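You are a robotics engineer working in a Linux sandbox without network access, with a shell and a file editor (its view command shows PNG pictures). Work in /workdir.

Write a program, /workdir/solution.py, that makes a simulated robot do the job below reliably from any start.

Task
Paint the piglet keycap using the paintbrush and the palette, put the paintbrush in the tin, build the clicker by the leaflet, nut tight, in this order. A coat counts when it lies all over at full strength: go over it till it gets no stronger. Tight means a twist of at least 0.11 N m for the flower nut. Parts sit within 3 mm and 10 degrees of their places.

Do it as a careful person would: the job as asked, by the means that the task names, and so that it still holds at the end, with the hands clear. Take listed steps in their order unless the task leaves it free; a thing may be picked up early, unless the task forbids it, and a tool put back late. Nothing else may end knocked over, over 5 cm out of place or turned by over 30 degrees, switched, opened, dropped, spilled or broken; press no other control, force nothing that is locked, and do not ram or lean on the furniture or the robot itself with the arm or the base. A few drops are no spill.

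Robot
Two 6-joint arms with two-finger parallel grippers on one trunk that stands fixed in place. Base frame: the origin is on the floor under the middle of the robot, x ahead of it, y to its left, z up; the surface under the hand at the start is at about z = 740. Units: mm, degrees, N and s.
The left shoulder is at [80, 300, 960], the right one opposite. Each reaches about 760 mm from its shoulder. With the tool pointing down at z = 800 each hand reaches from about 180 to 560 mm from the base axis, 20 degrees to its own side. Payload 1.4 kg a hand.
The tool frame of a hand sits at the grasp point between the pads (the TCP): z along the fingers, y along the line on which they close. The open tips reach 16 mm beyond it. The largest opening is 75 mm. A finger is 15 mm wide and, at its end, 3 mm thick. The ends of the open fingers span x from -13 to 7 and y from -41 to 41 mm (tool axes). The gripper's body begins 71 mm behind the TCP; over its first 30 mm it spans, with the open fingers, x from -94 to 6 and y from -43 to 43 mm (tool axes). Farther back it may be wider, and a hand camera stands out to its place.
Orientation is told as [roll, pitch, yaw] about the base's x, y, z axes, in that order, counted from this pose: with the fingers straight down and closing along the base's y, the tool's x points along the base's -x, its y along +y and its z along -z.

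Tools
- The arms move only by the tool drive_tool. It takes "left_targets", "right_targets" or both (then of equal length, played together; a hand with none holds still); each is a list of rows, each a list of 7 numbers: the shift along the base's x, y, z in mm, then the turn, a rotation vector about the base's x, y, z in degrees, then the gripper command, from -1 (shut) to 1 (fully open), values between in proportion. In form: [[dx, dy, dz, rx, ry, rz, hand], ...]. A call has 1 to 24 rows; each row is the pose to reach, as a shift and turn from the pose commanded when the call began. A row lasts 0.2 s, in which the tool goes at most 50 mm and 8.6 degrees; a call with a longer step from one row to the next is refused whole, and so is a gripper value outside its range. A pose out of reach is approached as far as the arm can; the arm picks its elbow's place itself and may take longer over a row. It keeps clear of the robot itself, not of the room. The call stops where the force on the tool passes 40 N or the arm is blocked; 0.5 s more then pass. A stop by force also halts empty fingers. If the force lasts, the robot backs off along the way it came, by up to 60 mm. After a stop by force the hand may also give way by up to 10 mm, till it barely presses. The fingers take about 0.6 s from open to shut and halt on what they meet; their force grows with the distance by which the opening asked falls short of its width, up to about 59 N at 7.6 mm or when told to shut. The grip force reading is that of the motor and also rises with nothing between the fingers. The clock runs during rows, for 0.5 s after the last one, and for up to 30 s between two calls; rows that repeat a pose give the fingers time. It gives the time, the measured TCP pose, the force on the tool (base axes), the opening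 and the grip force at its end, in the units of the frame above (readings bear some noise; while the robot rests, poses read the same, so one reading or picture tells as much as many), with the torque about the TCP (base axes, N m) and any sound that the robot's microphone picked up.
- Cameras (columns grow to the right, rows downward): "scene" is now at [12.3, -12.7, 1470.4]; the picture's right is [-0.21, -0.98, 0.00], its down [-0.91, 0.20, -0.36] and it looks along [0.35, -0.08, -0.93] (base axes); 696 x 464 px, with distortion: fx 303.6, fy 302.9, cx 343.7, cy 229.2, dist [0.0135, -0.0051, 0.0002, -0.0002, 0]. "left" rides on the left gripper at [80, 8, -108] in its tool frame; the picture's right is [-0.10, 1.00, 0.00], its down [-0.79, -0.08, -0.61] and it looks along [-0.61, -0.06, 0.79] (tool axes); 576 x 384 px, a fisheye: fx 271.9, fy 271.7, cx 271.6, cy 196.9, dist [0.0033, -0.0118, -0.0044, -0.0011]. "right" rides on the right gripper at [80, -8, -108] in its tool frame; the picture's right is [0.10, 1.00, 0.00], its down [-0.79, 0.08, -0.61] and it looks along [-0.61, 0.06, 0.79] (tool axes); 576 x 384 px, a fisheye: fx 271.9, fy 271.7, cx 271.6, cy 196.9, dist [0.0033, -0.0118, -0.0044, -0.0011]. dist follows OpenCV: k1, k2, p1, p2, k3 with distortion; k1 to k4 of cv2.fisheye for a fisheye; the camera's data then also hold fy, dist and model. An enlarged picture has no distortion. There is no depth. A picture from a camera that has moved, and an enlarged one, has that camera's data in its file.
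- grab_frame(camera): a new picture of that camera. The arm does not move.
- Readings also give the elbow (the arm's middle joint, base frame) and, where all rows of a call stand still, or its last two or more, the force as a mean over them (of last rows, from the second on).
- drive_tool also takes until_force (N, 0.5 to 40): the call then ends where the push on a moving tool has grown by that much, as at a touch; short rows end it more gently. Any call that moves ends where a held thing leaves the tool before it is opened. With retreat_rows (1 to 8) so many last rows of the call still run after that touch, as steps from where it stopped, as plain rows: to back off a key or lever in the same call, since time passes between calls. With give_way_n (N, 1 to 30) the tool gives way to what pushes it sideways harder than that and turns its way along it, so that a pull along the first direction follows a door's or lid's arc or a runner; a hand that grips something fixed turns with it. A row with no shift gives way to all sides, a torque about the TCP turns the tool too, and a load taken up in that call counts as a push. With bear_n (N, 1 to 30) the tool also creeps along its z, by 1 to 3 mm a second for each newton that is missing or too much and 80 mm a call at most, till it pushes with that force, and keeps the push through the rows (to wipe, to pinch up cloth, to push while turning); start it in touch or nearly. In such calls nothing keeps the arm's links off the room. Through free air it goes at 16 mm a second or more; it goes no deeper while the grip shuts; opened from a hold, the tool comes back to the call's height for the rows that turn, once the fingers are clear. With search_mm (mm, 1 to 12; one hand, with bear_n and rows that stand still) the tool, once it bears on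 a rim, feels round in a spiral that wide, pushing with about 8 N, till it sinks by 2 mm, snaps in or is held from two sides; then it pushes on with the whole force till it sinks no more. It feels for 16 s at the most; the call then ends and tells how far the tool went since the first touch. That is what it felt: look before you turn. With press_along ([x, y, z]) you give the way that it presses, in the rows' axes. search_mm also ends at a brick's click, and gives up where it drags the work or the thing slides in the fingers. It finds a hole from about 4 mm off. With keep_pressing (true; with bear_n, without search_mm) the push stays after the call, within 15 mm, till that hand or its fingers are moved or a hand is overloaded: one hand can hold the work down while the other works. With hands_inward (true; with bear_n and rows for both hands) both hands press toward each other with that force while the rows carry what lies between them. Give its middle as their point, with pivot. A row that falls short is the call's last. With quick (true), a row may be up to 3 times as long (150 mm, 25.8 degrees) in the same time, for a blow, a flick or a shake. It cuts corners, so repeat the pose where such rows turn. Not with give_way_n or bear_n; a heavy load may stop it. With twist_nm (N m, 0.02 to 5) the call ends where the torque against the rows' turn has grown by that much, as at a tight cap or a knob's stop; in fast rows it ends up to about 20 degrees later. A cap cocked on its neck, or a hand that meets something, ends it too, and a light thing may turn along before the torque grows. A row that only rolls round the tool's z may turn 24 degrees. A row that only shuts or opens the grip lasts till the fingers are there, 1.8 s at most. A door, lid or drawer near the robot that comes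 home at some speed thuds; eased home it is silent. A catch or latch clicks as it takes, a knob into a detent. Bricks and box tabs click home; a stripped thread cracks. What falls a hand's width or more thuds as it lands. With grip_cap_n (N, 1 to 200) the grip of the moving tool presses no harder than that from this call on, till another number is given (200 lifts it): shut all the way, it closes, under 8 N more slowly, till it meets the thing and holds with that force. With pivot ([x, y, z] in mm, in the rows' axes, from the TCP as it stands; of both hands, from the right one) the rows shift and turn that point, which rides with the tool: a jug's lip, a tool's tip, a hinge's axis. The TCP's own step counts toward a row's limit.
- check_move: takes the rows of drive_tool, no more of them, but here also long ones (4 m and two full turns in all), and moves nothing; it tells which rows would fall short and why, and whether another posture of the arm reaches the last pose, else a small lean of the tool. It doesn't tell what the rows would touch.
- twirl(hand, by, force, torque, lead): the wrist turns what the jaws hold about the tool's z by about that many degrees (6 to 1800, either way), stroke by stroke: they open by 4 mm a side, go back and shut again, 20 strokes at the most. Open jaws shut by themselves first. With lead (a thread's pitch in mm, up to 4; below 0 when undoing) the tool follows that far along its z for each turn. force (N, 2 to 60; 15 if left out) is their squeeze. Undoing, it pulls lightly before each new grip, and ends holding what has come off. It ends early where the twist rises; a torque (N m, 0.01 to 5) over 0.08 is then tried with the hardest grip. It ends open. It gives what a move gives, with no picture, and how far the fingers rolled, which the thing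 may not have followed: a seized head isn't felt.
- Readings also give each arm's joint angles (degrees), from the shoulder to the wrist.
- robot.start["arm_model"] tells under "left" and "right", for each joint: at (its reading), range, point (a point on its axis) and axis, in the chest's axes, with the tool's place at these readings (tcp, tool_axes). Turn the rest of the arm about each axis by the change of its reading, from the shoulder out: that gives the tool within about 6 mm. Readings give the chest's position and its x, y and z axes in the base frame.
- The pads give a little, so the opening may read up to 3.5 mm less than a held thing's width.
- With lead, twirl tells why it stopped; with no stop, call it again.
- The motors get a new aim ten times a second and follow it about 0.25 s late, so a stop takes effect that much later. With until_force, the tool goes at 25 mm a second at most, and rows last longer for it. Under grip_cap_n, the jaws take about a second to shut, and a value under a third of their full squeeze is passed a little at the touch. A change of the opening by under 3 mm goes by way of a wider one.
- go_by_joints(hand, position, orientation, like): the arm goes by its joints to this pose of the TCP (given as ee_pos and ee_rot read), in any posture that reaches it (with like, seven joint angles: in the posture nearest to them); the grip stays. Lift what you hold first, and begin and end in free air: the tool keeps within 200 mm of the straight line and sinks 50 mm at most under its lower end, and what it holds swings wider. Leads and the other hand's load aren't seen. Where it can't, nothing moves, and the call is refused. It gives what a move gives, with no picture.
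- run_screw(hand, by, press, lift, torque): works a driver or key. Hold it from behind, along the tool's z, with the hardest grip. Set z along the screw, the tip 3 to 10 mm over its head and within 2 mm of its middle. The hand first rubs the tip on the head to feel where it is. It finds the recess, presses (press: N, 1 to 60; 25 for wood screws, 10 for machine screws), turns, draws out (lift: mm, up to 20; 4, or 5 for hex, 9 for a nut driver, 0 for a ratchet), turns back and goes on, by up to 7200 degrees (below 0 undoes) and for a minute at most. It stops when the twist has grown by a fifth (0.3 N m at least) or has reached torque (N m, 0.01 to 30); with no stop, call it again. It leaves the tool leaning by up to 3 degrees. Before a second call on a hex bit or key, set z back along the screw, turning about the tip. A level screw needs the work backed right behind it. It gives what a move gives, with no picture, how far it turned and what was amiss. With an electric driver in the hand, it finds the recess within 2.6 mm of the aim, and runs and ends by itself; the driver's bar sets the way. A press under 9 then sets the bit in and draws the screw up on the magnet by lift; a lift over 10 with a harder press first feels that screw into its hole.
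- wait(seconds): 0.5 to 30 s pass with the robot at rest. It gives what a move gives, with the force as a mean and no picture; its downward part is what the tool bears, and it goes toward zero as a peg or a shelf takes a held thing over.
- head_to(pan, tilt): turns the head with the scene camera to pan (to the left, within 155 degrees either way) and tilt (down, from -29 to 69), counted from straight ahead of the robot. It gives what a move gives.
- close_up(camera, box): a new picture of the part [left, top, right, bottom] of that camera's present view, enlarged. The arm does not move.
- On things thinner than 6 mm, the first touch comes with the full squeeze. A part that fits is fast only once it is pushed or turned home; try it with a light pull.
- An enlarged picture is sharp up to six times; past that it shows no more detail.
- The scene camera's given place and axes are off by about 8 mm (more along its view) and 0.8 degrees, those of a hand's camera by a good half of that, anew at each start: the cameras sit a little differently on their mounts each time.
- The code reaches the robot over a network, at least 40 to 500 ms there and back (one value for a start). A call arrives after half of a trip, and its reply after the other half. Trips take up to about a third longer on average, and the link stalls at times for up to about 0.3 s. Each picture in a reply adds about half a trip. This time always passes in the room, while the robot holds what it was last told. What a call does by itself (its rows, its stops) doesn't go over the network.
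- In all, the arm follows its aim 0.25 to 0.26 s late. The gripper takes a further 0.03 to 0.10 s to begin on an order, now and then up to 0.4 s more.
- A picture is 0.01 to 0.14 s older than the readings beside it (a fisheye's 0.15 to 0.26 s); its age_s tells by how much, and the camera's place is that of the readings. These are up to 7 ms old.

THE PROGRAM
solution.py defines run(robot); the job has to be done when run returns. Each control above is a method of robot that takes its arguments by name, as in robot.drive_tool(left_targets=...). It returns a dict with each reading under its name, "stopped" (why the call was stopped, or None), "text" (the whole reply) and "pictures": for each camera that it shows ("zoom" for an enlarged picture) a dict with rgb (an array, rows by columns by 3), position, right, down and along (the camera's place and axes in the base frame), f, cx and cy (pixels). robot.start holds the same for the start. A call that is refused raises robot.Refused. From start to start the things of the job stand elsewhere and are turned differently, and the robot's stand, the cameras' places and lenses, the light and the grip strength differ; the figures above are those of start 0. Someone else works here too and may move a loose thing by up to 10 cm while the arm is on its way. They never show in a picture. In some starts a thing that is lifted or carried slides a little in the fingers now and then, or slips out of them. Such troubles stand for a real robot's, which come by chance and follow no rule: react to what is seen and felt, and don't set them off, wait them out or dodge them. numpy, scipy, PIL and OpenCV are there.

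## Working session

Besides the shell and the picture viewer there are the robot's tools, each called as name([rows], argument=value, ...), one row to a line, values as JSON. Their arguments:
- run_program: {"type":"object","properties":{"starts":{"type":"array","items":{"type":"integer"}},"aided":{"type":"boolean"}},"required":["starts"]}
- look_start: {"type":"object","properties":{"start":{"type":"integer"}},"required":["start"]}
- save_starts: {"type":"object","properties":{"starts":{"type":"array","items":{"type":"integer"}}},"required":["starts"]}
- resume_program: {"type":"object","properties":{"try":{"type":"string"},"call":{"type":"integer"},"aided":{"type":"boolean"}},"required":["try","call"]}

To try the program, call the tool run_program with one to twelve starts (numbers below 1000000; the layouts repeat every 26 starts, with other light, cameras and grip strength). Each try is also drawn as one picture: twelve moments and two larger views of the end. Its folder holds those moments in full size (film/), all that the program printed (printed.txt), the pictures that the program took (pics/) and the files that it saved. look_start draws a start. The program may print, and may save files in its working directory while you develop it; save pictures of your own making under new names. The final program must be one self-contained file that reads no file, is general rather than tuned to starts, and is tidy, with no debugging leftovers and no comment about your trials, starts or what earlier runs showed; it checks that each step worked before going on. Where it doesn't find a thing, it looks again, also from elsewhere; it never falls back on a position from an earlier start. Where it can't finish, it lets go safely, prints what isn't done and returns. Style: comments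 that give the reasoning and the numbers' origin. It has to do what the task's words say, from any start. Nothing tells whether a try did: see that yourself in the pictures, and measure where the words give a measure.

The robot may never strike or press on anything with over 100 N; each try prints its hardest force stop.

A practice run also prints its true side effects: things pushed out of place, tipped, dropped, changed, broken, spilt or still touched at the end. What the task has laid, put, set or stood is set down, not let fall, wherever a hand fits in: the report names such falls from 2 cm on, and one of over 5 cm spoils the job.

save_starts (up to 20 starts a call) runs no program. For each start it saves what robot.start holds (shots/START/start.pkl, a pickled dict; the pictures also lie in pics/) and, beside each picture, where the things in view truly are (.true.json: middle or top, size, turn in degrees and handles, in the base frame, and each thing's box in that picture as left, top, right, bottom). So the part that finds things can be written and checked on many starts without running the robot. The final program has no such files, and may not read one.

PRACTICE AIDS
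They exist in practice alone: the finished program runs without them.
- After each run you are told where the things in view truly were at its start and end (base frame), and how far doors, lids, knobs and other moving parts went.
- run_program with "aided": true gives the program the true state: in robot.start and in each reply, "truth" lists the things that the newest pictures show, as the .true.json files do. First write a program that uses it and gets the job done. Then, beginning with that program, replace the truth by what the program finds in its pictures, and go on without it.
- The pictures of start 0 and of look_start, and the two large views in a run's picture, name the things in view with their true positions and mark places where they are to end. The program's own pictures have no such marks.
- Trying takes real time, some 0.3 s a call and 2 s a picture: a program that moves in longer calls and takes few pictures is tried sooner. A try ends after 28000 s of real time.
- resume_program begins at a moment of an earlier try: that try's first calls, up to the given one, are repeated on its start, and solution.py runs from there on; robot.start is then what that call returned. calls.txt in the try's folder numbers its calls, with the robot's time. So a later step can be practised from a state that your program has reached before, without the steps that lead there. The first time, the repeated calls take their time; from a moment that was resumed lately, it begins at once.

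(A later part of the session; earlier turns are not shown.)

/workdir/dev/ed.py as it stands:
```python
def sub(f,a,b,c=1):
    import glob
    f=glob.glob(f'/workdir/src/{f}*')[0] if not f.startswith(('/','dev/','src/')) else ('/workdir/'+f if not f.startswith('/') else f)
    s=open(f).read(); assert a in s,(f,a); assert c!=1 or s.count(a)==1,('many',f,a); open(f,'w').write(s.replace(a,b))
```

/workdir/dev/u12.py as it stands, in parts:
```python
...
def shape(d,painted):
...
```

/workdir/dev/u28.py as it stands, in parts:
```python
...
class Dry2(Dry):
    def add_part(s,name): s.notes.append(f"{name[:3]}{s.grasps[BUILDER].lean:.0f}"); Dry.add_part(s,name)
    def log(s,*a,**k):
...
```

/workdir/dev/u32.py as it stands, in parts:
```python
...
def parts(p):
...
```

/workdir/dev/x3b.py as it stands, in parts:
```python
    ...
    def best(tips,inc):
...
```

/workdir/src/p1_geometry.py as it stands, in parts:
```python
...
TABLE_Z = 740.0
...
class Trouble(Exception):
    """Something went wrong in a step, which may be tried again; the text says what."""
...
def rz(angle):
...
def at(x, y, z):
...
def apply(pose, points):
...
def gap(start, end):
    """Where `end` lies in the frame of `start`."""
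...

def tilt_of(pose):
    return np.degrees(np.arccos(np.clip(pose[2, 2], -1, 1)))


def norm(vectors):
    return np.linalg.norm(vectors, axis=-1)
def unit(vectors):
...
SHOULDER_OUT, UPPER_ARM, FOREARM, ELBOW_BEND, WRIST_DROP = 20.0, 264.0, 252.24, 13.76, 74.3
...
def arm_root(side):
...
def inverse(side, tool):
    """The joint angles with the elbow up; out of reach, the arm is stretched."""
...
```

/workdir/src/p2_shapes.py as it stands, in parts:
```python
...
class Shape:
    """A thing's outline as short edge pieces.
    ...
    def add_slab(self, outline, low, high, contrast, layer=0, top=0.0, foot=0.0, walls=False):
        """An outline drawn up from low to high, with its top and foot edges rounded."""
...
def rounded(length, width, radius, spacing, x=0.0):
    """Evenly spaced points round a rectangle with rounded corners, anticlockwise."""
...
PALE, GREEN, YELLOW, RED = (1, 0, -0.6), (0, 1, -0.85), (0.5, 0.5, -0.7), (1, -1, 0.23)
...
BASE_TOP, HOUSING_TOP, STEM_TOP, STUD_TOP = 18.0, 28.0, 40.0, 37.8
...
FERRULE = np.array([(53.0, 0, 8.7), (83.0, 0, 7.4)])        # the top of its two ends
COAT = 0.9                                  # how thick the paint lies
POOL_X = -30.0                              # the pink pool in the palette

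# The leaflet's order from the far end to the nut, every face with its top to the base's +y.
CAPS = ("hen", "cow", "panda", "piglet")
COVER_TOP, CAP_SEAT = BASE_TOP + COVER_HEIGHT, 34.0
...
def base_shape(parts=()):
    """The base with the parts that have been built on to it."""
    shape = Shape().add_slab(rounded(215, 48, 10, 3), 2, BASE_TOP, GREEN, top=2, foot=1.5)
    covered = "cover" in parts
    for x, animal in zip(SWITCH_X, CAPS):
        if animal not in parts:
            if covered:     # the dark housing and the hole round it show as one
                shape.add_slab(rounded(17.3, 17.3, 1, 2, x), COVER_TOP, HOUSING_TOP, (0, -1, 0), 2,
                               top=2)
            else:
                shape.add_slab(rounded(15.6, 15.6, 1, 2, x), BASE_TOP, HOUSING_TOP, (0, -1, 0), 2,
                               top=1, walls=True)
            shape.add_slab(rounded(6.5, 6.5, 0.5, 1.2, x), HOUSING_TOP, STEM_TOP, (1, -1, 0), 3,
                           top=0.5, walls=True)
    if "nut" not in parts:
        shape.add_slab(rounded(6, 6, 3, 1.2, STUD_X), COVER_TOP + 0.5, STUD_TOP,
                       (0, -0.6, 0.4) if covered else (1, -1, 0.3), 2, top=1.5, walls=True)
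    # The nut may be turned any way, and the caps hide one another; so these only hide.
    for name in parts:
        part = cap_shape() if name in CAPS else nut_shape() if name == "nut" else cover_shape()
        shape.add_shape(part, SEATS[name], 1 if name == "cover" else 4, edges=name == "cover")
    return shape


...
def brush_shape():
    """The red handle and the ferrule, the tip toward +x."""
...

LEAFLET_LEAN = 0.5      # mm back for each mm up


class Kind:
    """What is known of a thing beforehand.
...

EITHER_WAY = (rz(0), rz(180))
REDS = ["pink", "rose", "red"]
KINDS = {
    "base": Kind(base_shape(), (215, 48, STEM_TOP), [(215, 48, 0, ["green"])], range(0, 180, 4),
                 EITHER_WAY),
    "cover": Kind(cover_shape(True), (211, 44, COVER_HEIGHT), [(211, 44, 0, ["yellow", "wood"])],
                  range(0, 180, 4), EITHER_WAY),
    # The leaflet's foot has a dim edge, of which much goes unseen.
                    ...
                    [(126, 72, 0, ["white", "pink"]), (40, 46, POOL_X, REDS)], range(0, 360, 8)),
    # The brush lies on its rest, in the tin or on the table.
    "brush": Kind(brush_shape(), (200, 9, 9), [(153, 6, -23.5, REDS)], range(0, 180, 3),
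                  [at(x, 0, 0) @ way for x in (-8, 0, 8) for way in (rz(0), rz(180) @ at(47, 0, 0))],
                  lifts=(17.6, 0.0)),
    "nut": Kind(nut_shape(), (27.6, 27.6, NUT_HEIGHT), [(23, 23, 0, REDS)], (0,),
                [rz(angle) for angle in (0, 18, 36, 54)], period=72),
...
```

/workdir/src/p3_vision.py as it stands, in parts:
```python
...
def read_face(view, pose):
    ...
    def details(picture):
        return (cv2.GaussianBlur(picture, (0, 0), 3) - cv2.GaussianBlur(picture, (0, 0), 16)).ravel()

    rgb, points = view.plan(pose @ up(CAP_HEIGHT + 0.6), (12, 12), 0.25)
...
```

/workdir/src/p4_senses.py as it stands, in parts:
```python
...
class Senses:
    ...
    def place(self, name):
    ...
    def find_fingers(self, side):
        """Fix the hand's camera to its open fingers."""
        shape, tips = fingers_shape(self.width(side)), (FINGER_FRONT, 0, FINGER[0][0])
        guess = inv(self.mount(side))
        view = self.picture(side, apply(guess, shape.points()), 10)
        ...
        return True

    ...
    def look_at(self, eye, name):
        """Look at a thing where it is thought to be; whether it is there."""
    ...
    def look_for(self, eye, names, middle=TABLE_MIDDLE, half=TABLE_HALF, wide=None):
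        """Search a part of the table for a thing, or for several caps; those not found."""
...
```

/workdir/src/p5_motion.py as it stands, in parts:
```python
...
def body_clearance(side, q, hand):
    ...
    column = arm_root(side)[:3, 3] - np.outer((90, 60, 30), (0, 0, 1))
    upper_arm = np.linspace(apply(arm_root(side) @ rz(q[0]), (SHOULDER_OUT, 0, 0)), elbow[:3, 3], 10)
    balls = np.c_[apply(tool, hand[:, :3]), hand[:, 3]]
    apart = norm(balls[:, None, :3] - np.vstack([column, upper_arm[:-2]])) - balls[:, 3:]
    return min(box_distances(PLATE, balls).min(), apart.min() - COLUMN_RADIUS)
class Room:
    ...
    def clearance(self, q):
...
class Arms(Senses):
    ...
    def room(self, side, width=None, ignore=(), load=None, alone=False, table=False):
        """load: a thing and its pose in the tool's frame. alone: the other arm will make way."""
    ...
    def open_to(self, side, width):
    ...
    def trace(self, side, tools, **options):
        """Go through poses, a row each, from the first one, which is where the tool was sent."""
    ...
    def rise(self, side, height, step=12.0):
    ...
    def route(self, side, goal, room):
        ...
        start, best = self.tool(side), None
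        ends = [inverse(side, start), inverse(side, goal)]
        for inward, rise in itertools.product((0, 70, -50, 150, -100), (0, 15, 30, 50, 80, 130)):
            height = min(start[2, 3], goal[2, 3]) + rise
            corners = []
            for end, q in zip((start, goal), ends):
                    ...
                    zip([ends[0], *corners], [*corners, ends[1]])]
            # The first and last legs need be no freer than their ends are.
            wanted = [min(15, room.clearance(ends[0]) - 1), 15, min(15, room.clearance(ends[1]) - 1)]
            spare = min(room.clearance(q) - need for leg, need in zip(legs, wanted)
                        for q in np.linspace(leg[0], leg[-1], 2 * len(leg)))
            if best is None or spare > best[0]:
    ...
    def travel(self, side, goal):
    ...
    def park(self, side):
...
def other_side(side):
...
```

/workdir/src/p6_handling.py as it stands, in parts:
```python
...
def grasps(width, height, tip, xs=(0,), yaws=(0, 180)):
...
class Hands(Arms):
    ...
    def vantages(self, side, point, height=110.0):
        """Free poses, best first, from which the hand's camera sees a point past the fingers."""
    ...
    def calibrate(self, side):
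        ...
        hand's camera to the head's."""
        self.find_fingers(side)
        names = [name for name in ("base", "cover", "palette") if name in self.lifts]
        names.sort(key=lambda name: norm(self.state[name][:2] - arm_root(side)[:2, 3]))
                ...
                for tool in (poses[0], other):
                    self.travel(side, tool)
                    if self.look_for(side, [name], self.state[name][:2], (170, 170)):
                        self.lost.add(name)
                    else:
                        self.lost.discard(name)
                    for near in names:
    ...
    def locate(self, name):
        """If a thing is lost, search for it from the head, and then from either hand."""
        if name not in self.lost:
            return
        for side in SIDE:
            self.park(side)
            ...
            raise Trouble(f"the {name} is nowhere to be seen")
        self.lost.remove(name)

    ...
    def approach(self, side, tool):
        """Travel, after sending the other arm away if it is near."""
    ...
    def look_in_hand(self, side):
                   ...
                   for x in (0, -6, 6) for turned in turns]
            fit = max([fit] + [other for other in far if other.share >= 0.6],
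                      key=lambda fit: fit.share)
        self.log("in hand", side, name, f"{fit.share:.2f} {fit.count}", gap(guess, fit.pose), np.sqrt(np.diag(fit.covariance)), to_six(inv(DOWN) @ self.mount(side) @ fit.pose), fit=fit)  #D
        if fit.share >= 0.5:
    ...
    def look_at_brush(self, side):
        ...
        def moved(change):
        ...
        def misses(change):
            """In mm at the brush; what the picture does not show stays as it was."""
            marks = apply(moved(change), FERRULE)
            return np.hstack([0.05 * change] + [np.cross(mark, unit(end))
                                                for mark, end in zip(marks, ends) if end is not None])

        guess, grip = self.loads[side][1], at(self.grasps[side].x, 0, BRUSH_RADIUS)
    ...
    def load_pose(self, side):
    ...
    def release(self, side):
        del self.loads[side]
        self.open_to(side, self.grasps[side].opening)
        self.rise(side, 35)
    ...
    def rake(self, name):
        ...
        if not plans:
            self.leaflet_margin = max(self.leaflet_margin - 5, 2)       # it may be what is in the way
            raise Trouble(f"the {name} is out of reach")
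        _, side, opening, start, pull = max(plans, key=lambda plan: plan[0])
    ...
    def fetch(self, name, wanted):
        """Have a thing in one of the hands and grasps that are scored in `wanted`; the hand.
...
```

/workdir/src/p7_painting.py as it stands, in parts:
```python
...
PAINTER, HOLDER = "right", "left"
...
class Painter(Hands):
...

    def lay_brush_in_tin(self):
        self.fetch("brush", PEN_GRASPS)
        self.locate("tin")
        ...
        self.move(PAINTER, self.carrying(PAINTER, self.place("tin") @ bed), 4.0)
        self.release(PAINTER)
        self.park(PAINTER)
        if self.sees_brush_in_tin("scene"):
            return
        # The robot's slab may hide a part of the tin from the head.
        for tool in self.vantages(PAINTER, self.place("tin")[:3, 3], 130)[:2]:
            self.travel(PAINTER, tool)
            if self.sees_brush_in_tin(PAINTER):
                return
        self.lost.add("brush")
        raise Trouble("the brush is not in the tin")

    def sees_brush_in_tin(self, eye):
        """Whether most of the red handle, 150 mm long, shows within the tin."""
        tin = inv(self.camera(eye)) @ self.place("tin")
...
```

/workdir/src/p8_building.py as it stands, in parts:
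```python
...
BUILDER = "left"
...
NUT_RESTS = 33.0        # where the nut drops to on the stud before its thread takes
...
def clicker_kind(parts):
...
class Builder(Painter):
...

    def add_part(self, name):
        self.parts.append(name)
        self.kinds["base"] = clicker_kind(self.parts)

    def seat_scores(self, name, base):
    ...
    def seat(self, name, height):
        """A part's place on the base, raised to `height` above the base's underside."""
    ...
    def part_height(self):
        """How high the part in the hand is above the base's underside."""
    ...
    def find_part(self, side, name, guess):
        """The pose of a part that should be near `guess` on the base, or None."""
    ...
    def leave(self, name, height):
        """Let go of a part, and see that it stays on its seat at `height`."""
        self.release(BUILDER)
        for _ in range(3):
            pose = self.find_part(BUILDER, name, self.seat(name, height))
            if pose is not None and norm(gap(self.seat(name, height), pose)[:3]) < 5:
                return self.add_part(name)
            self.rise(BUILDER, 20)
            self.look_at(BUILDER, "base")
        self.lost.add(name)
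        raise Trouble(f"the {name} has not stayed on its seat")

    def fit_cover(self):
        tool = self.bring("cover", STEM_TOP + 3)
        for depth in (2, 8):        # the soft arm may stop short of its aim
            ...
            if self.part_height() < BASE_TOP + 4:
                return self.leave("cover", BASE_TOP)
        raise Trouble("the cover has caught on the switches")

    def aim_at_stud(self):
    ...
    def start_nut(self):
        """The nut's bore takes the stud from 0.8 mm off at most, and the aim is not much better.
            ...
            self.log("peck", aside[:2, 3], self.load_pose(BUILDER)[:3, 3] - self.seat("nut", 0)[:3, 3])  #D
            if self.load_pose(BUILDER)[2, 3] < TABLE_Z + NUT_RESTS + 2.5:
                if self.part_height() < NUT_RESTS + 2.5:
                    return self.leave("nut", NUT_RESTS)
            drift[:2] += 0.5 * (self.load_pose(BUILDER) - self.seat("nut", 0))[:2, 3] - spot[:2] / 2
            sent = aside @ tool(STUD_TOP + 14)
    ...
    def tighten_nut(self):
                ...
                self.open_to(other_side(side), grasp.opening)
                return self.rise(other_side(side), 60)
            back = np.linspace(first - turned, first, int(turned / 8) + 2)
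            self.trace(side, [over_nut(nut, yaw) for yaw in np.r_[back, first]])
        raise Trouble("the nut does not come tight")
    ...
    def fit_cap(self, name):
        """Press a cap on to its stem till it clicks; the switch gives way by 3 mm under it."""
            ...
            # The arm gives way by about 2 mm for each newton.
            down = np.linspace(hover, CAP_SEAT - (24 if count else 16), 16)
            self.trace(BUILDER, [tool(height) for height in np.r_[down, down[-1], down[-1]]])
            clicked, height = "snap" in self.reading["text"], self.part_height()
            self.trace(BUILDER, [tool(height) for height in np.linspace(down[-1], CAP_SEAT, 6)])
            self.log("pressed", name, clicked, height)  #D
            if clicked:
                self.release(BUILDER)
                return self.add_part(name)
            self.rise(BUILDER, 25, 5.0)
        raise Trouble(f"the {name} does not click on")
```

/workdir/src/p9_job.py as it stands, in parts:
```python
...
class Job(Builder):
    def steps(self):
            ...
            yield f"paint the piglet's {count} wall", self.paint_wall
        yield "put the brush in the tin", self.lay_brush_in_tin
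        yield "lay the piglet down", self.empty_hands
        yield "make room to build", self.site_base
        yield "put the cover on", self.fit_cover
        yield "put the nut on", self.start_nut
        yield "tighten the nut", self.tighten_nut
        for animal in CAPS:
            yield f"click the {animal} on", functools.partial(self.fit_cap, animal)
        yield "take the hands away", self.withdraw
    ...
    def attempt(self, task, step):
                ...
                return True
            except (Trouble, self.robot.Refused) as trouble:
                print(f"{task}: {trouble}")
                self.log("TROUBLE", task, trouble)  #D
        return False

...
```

```bash
cd /workdir/dev; cat > ../src/header.txt <<'EOF'
The left hand shows the piglet's four walls in turn to its own camera while the right hand paints
them. Then the brush goes into the tin, and the clicker is built as the leaflet shows: cover, nut,
hen, cow, panda, piglet.

The arms are soft, their readings are degrees off, and force is barely felt. So the work goes by
sight: each thing's outline is fitted in the camera of the hand that is about to handle it, and so
is the thing in the fingers. Each step checks its result, and after trouble it is taken up again
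from what is then seen.
EOF
cat > edit21.py <<'EOF'
from ed import sub
sub('p1','''def tilt_of(pose):
    return np.degrees(np.arccos(np.clip(pose[2, 2], -1, 1)))


''','')
# shapes
sub('p2','''    shape = Shape().add_slab(rounded(215, 48, 10, 3), 2, BASE_TOP, GREEN, top=2, foot=1.5)
    covered = "cover" in parts
''','''    shape, covered = Shape(), "cover" in parts
    if not covered:     # in the cover's shade its walls take on the table's colour
        shape.add_slab(rounded(215, 48, 10, 3), 2, BASE_TOP, GREEN, top=2, foot=1.5)
''')
sub('p2','''    # The brush lies on its rest, in the tin or on the table.
    "brush": Kind(brush_shape(), (200, 9, 9), [(153, 6, -23.5, REDS)], range(0, 180, 3),
                  [at(x, 0, 0) @ way for x in (-8, 0, 8) for way in (rz(0), rz(180) @ at(47, 0, 0))],
                  lifts=(17.6, 0.0)),
''','''    # The brush lies on its rest or on the table.
    "brush": Kind(brush_shape(), (200, 9, 9), [(153, 6, -23.5, REDS)], range(0, 180, 3),
                  [way @ at(x, 0, 0) for x in (-8, 0, 8) for way in (rz(0), rz(180) @ at(47, 0, 0))],
                  lifts=(17.6, 0.0)),
'''.replace('''[way @ at(x, 0, 0) for x in (-8, 0, 8) for way in (rz(0), rz(180) @ at(47, 0, 0))],
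                  lifts''','''[at(x, 0, 0) @ way for x in (-8, 0, 8) for way in (rz(0), on_end)],
                  lifts''').replace('on_end','END_FOR_END'))
sub('p2','''EITHER_WAY = (rz(0), rz(180))
''','''EITHER_WAY = (rz(0), rz(180))
END_FOR_END = rz(180) @ at(47, 0, 0)        # turns the brush about the middle of its red handle
''')
sub('p2','''LEAFLET_LEAN = 0.5      # mm back for each mm up


''','')
sub('p2','''POOL_X = -30.0                              # the pink pool in the palette
''','''POOL_X = -30.0                              # the pink pool in the palette
LEAFLET_LEAN = 0.5                          # mm back for each mm up
''')
sub('p3','''        return (cv2.GaussianBlur(picture, (0, 0), 3) - cv2.GaussianBlur(picture, (0, 0), 16)).ravel()
''','''        fine, coarse = (cv2.GaussianBlur(picture, (0, 0), blur) for blur in (3, 16))
        return (fine - coarse).ravel()
''')
sub('p4','''"""Fix the hand's camera to its open fingers."""''','''"""Fix the hand's camera to its open fingers; whether they showed well enough."""''')
sub('p5','''    upper_arm = np.linspace(apply(arm_root(side) @ rz(q[0]), (SHOULDER_OUT, 0, 0)), elbow[:3, 3], 10)
''','''    shoulder = apply(arm_root(side) @ rz(q[0]), (SHOULDER_OUT, 0, 0))
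    upper_arm = np.linspace(shoulder, elbow[:3, 3], 10)[:-2]
''')
sub('p5','np.vstack([column, upper_arm[:-2]])','np.vstack([column, upper_arm])')
sub('p5','''        ends = [inverse(side, start), inverse(side, goal)]
''','''        ends = [inverse(side, start), inverse(side, goal)]
        # The first and last legs need be no freer than their ends are.
        first, last = (min(15, room.clearance(q) - 1) for q in ends)
''')
sub('p5','''            # The first and last legs need be no freer than their ends are.
            wanted = [min(15, room.clearance(ends[0]) - 1), 15, min(15, room.clearance(ends[1]) - 1)]
            spare = min(room.clearance(q) - need for leg, need in zip(legs, wanted)
''','''            spare = min(room.clearance(q) - need for leg, need in zip(legs, (first, 15, last))
''')
sub('p6','''            marks = apply(moved(change), FERRULE)
            return np.hstack([0.05 * change] + [np.cross(mark, unit(end))
                                                for mark, end in zip(marks, ends) if end is not None])
''','''            pairs = zip(apply(moved(change), FERRULE), ends)
            return np.hstack([0.05 * change] + [np.cross(mark, unit(end))
                                                for mark, end in pairs if end is not None])
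''')
sub('p6','''            self.leaflet_margin = max(self.leaflet_margin - 5, 2)       # it may be what is in the way
''','''            # The next try may go nearer to the leaflet, in case that is what is in the way.
            self.leaflet_margin = max(self.leaflet_margin - 5, 2)
''')
sub('p6','''        self.find_fingers(side)
        names =''','''        has_fingers = self.find_fingers(side)
        names =''')
sub('p6','''                    self.travel(side, tool)
                    if self.look_for(side, [name], self.state''','''                    self.travel(side, tool)
                    has_fingers = has_fingers or self.find_fingers(side)
                    if self.look_for(side, [name], self.state''')
sub('p6','''        if name not in self.lost:
            return
''','''        if name in self.lifts and name not in self.lost:
            return
''')
sub('p6','self.lost.remove(name)','self.lost.discard(name)')
sub('p6','''            fit = max([fit] + [other for other in far if other.share >= 0.6],
                      key=lambda fit: fit.share)
''','''            best = max(far, key=lambda fit: fit.share)
            if best.share >= max(0.6, fit.share + 0.15):        # else it has just met other edges
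                fit = best
''')
sub('p6','''        del self.loads[side]
        self.open_to(side, self.grasps[side].opening)''','''        self.loads.pop(side, None)
        self.open_to(side, self.grasps[side].opening)''')
# painting
sub('p7','''    def lay_brush_in_tin(self):
        self.fetch(''','''    def put_brush_away(self):
        if PAINTER in self.loads or not self.brush_is_in_tin():
            self.lay_brush_in_tin()
            if not self.brush_is_in_tin():
                raise Trouble("the brush is not in the tin")

    def lay_brush_in_tin(self):
        self.fetch(''')
sub('p7','''        self.release(PAINTER)
        self.park(PAINTER)
        if self.sees_brush_in_tin("scene"):
            return
        # The robot's slab may hide a part of the tin from the head.
        for tool in self.vantages(PAINTER, self.place("tin")[:3, 3], 130)[:2]:
            self.travel(PAINTER, tool)
            if self.sees_brush_in_tin(PAINTER):
                return
        self.lost.add("brush")
        raise Trouble("the brush is not in the tin")
''','''        self.release(PAINTER)

    def brush_is_in_tin(self):
        """Look from the head and, since the robot's slab may hide it from there, from the hand."""
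        self.locate("tin")
        self.park(PAINTER)
        if self.sees_brush_in_tin("scene"):
            return True
        for tool in self.vantages(PAINTER, self.place("tin")[:3, 3], 130)[:2]:
            self.approach(PAINTER, tool)
            if self.sees_brush_in_tin(PAINTER):
                return True
        return False
''')
# building
sub('p8','''                range(0, 180, 4), EITHER_WAY)''','''                range(0, 180, 4), EITHER_WAY, share=0.45)''')
sub('p8','''    def add_part(self, name):
        self.parts.append(name)
        self.kinds["base"] = clicker_kind(self.parts)
''','''    def count_as_built(self, parts):
        self.parts = parts
        self.kinds["base"] = clicker_kind(parts) if parts else KINDS["base"]
''')
sub('p8','''        self.release(BUILDER)
        for _ in range(3):
            pose = self.find_part(BUILDER, name, self.seat(name, height))
            if pose is not None and norm(gap(self.seat(name, height), pose)[:3]) < 5:
                return self.add_part(name)
            self.rise(BUILDER, 20)
            self.look_at(BUILDER, "base")
        self.lost.add(name)
        raise''','''        self.count_as_built(self.parts + [name])
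        self.release(BUILDER)
        for _ in range(3):
            pose = self.find_part(BUILDER, name, self.seat(name, height))
            if pose is not None and norm(gap(self.seat(name, height), pose)[:3]) < 5:
                return
            self.rise(BUILDER, 20)
            self.look_at(BUILDER, "base")
        self.count_as_built(self.parts[:-1])
        raise''')
sub('p8','''    def fit_cover(self):
        tool =''','''    def fit_part(self, name):
        if name in self.parts:      # the last try came to grief only after it had let go
            return
        if name == "cover":
            self.fit_cover()
        elif name == "nut":
            self.start_nut()
        else:
            self.fit_cap(name)

    def fit_cover(self):
        tool =''')
sub('p8','''                return self.leave("cover", BASE_TOP)
''','''                self.leave("cover", BASE_TOP)
                return
''')
sub('p8','''            if self.load_pose(BUILDER)[2, 3] < TABLE_Z + NUT_RESTS + 2.5:
                if self.part_height() < NUT_RESTS + 2.5:
                    return self.leave("nut", NUT_RESTS)
''','''            sunk = NUT_RESTS + 2.5      # halfway between there and the stud's top
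            if self.load_pose(BUILDER)[2, 3] < TABLE_Z + sunk and self.part_height() < sunk:
                self.leave("nut", NUT_RESTS)
                return
''')
sub('p8','''                return self.rise(other_side(side), 60)
''','''                self.rise(other_side(side), 60)
                return
''')
sub('p8','''            down = np.linspace(hover, CAP_SEAT - (24 if count else 16), 16)
            self.trace(BUILDER, [tool(height) for height in np.r_[down, down[-1], down[-1]]])
            clicked, height = "snap" in self.reading["text"], self.part_height()
            self.trace(BUILDER, [tool(height) for height in np.linspace(down[-1], CAP_SEAT, 6)])
            self.log("pressed", name, clicked, height)  #D
            if clicked:
                self.release(BUILDER)
                return self.add_part(name)
''','''            low = CAP_SEAT - (24 if count else 16)
            down = [tool(height) for height in np.r_[np.linspace(hover, low, 16), low, low]]
            back = [tool(height) for height in np.linspace(low, CAP_SEAT, 6)]
            self.trace(BUILDER, down)
            clicked = "snap" in self.reading["text"]
            self.log("height", gap(self.seat(name, 0), self.load_pose(BUILDER)))  #D
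            self.log("pressed", name, clicked, 0)  #D
            if clicked:
                del self.loads[BUILDER]
                self.count_as_built(self.parts + [name])
            self.trace(BUILDER, back)
            if clicked:
                self.release(BUILDER)
                return
''')
sub('p9','self.lay_brush_in_tin','self.put_brush_away')
sub('p9','self.fit_cover','functools.partial(self.fit_part, "cover")')
sub('p9','self.start_nut','functools.partial(self.fit_part, "nut")')
sub('p9','self.fit_cap,','self.fit_part,')
sub('p9','''            except (Trouble, self.robot.Refused) as trouble:
                print(f"{task}: {trouble}")
                self.log("TROUBLE", task, trouble)  #D
''','''            except Exception as trouble:    # a refused call or a fit that breaks down as well
                print(f"{task}: {trouble}")
                self.log("TROUBLE", task, trouble if isinstance(trouble, Trouble) else "CRASH " + traceback.format_exc())  #D
''')
EOF
PYTHONPATH=.:$PYTHONPATH python3 edit21.py; grep -n "add_part\|fit_cover\|start_nut\|fit_cap\|lay_brush" u28.py u26.py u18.py; cat u28.py
```

```text
u28.py:4:    def add_part(s,name): s.notes.append(f"{name[:3]}{s.grasps[BUILDER].lean:.0f}"); Dry.add_part(s,name)
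from dry import *
import dry as D
class Dry2(Dry):
    def add_part(s,name): s.notes.append(f"{name[:3]}{s.grasps[BUILDER].lean:.0f}"); Dry.add_part(s,name)
    def log(s,*a,**k):
        if a[0]=='relay' and a[1]!='piglet': s.notes.append(f'R-{a[1][:3]}')
        if a[0]=='site': s.notes.append(f'site {a[1]:.0f}>{a[2]:.0f} {None if a[3] is None else a[3][[0,1,5]].round()}')
D.Dry=Dry2
if __name__=='__main__':
    from multiprocessing import Pool
    def one(n): D.dry(n)
    with Pool(2) as p: p.map(one,[int(a) for a in sys.argv[1:]] or range(26),1)
```

```bash
cd /workdir/dev; cat dry.py; cat u26.py
```

```text
from fake import *
import copy,traceback
class Rob(FR):
    class Refused(Exception): pass
    def __init__(s,n):
        FR.__init__(s,n); s.r={k:v for k,v in s.start.items() if k!='pictures'}; s.calls=0; s.rows=0; s.job=None; s.want=0; s.turned=0
    def drive_tool(s,**k):
        s.calls+=1; s.r=dict(s.r); s.r['text']='snap'; s.r['stopped']=None
        for side in SIDE:
            rows=k.get(side+'_targets')
            if rows is None: continue
            R=np.array(rows); s.rows+=len(R)
            if len(R)>24: raise Exception('too many rows')
            P=s.job.read(side); prev=P
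            for row in R:
                Q=turn(row[3:6])@P; Q[:3,3]=P[:3,3]+row[:3]; d=shift_between(prev,Q); prev=Q
                if norm(d[:3])>50 or norm(d[3:])>8.6: raise Exception(f'long row {d}')
            M=(Q@inv(DOWN)); s.r[side+'_ee_pos']=Q[:3,3].copy()
            s.r[side+'_ee_rot']=np.degrees([np.arctan2(M[2,1],M[2,2]),-np.arcsin(M[2,0]),np.arctan2(M[1,0],M[0,0])])
            w=(R[-1,6]+1)*37.5
            if w>0: s.r[side+'_grip_width']=w
            elif s.r[side+'_grip_width']>s.want-.7 and side not in s.job.loads and not norm(R[:,:6]).any(): s.r[side+'_grip_width']=s.want-.7
            s.r[side+'_ft_torque']=[0,0,0]
            if 'twist_nm' in k:
                s.turned+=1; s.r[side+'_ft_torque']=[0,0,.4*(s.turned>2)]
        return s.r
    def head_to(s,**k): return s.r
class Dry(Job):
    def log(s,*a,**k):
        if a[0] in SHOW: s.notes.append(' '.join(f'{x:.0f}' if isinstance(x,float) else str(np.round(x).astype(int).tolist()) if isinstance(x,np.ndarray) else str(x) for x in a))
        if a[0]=='route' and a[-1] is not None and a[-1]<0: s.notes.append(f'route {a[1]} {a[-1]:.0f}')
    def survey(s):
        s.table_top=s.find_table(s.lenses['scene'])
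        for side in SIDE:
            s.openings[side]=69; s.move(side,parked(side))
    def look_at(s,*a): return True
    def look_for(s,*a,**k): return []
    def look_in_hand(s,*a): return True
    def find_fingers(s,*a): return True
    def grip(s,side,name,grasp): s.robot.want=grasp.width; s.log('grip',side[0],name,tuple(grasp)[3:],float(s.grasp_scores(name,s.place(name),[(side,grasp)]).get((side,grasp),-99))); Job.grip(s,side,name,grasp)
    def tints(s): return np.full((2,4),0. if s.bare_tint is None else .2)
    def find_tuft(s): return np.array([0.,0])
    def look_at_brush(s,*a): return True
    def aim_at_stud(s): pass
    def scrub(s,x,y):
        l={k:v.copy() for k,v in s.leads.items()}; Job.scrub(s,x,y); s.leads=l; return 0
    def brush_is_in_tin(s): return True
    def part_height(s): return 0
    def turn_nut(s,*a):
        s.robot.want=25.5; Job.turn_nut(s,*a); return s.robot.turned>2, 5 if s.robot.turned>2 else a[2]-a[3]
    def find_part(s,side,name,guess): return s.seat('nut',27) if s.robot.turned else guess if name!='nut' else s.seat('nut',33)
    def leave(s,name,h): s.release('left'); s.add_part(name)
SHOW=set(os.environ.get('SHOW','site,relay,TROUBLE').split(','))
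def dry(n):
    r=Rob(n); job=Dry(r); r.job=job; job.notes=[]; f=fake(n)
    for k in f.lifts: job.note_place(k,f.place(k),f.lifts[k])
    if 'nut' not in f.lifts: job.note_place('nut',on_table(300,330,0))
    job.fixtures=f.fixtures; job.fixtures['wall']=job.place('leaflet')@at(300,0,0),np.array([100,900,900]); t=time.time(); ok=True
    for task,step in job.steps():
        try:
            for i in range(3):
                try: step(); break
                except Trouble as e:
                    job.notes.append(f'TROUBLE {task}: {e}')
                    if i==2: raise
        except Trouble as e: ok=False; break
        except Exception: job.notes.append(traceback.format_exc()[-900:]); ok=False; break
    print(n,'OK' if ok else 'BAD',r.calls,r.rows,f'{time.time()-t:.0f}s',' | '.join(job.notes),flush=True)
    return job
if __name__=='__main__':
    from multiprocessing import Pool
    def one(n): dry(n)
    with Pool(2) as p: p.map(one,[int(a) for a in sys.argv[1:]] or range(26),1)
from u18 import *
def mc(n):
    rng=np.random.default_rng(n); j=mkjob(n); bad=[]; tot=0; rak=0
    edge=j.state['leaflet'][0]-340
    for k in ['nut','cover',*CAPS]:
        if k not in j.lifts: continue
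        home=j.place(k)
        for t in range(8):
            a=rng.uniform(0,6.283); r=rng.uniform(50,100)
            pose=at(r*np.cos(a),r*np.sin(a),0)@home@rz(rng.uniform(-15,15))
            pts=apply(pose,footprint(*j.kinds[k].size[:2])); balls=np.c_[pts,np.full(len(pts),6)]
            j.leaflet_margin=0
            if pts[:,0].min()<edge or any(box_distances(b,balls).min()<0 for b in j.boxes((k,))): continue
            j.note_place(k,pose); tot+=1; ok=False
            for m in (12,7,2):
                j.leaflet_margin=m
                if j.ways_to_take(k): ok=True; break
                if list(j.rake_plans(k)): ok=True; rak+=1; break
            if not ok:
                near=min((box_distances(j.box(o),balls).min()+6,o) for o in j.lifts if o!=k)
                bad.append(f'{n} {k} {j.state[k].round()} near {near[1]} {near[0]:.0f}')
            j.note_place(k,home)
    return tot,rak,bad
if __name__=='__main__':
    from multiprocessing import Pool
    with Pool(2) as p: R=p.map(mc,range(26),1)
    print(sum(r[0] for r in R),'moves; raked',sum(r[1] for r in R),'bad',sum(len(r[2]) for r in R))
    for r in R: print(*r[2],sep='\n',end='\n' if r[2] else '')
```

```bash
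cd /workdir/dev; sed -i "s/s.release('left'); s.add_part(name)/s.release('left'); s.count_as_built(s.parts+[name])/" dry.py; sed -i 's/def add_part(s,name): .*/def count_as_built(s,p): s.notes.append(f"{p[-1][:3]}{s.grasps[BUILDER].lean:.0f}"); Dry.count_as_built(s,p)/' u28.py; OMP_NUM_THREADS=1 python3 u28.py 0 4 9 13 | cut -c1-300; cd ..; python3 dev/build.py final;  awk 'length>100{print FILENAME": "FNR": "$0}' solution.py; python3 dev/build.py full
```

```text
0 BAD 52 524 2s Traceback (most recent call last):
  File "/workdir/dev/dry.py", line 62, in dry
    try: step(); break
         ~~~~^^
  File "/workdir/src/p7_painting.py", line 197, in paint_wall
    full = self.coat_wall()
  File "/workdir/src/p7_painting.py", line 173, in coat_wall
    self.scrub(2.0 * (upper - lower), STROKE_ENDS[way] + way * min(idle // 2, 2),
    ~~~~~~~~~~^^^^^^^^^^^^^^^^^^^^^^^^^^^^^^^^^^^^^^^^^^^^^^^^^^^^^^^^^^^^^^^^^^^
               6 + min(idle, 3))
               ^^^^^^^^^^^^^^^^^
TypeError: Dry.scrub() takes 3 positional arguments but 4 were given

4 BAD 40 455 3s Traceback (most recent call last):
  File "/workdir/dev/dry.py", line 62, in dry
    try: step(); break
         ~~~~^^
  File "/workdir/src/p7_painting.py", line 197, in paint_wall
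    full = self.coat_wall()
  File "/workdir/src/p7_painting.py", line 173, in coat_wall
    self.scrub(2.0 * (upper - lower), STROKE_ENDS[way] + way * min(idle // 2, 2),
    ~~~~~~~~~~^^^^^^^^^^^^^^^^^^^^^^^^^^^^^^^^^^^^^^^^^^^^^^^^^^^^^^^^^^^^^^^^^^^
               6 + min(idle, 3))
               ^^^^^^^^^^^^^^^^^
TypeError: Dry.scrub() takes 3 positional arguments but 4 were given

9 BAD 40 444 1s Traceback (most recent call last):
  File "/workdir/dev/dry.py", line 62, in dry
    try: step(); break
         ~~~~^^
  File "/workdir/src/p7_painting.py", line 197, in paint_wall
    full = self.coat_wall()
  File "/workdir/src/p7_painting.py", line 173, in coat_wall
    self.scrub(2.0 * (upper - lower), STROKE_ENDS[way] + way * min(idle // 2, 2),
    ~~~~~~~~~~^^^^^^^^^^^^^^^^^^^^^^^^^^^^^^^^^^^^^^^^^^^^^^^^^^^^^^^^^^^^^^^^^^^
               6 + min(idle, 3))
               ^^^^^^^^^^^^^^^^^
TypeError: Dry.scrub() takes 3 positional arguments but 4 were given

13 BAD 43 447 2s Traceback (most recent call last):
  File "/workdir/dev/dry.py", line 62, in dry
    try: step(); break
         ~~~~^^
  File "/workdir/src/p7_painting.py", line 197, in paint_wall
    full = self.coat_wall()
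  File "/workdir/src/p7_painting.py", line 173, in coat_wall
    self.scrub(2.0 * (upper - lower), STROKE_ENDS[way] + way * min(idle // 2, 2),
    ~~~~~~~~~~^^^^^^^^^^^^^^^^^^^^^^^^^^^^^^^^^^^^^^^^^^^^^^^^^^^^^^^^^^^^^^^^^^^
               6 + min(idle, 3))
               ^^^^^^^^^^^^^^^^^
TypeError: Dry.scrub() takes 3 positional arguments but 4 were given

2317 lines
2443 lines
```

```bash
cd /workdir/dev; sed -i "s/def scrub(s,x,y):/def scrub(s,x,y,lag=6):/" dry.py; OMP_NUM_THREADS=1 python3 u28.py 0 4 9 13 | cut -c1-300
```

```text
0 OK 316 2923 13s site -inf>9 [340. 100.  60.] | cov0 | nut0 | hen0 | cow0 | R-pan | pan0 | pig0
4 OK 284 2682 20s site 4>9 [320. 120.  60.] | cov0 | nut0 | hen0 | cow0 | pan-15 | pig0
9 OK 311 2853 11s site 5>9 [400.  60. -75.] | cov-15 | nut0 | R-hen | hen0 | cow0 | R-pan | pan0 | pig-15
13 OK 318 2862 15s site -inf>9 [400.  60. -75.] | cov0 | nut0 | hen0 | R-cow | cow0 | pan0 | pig-15
```

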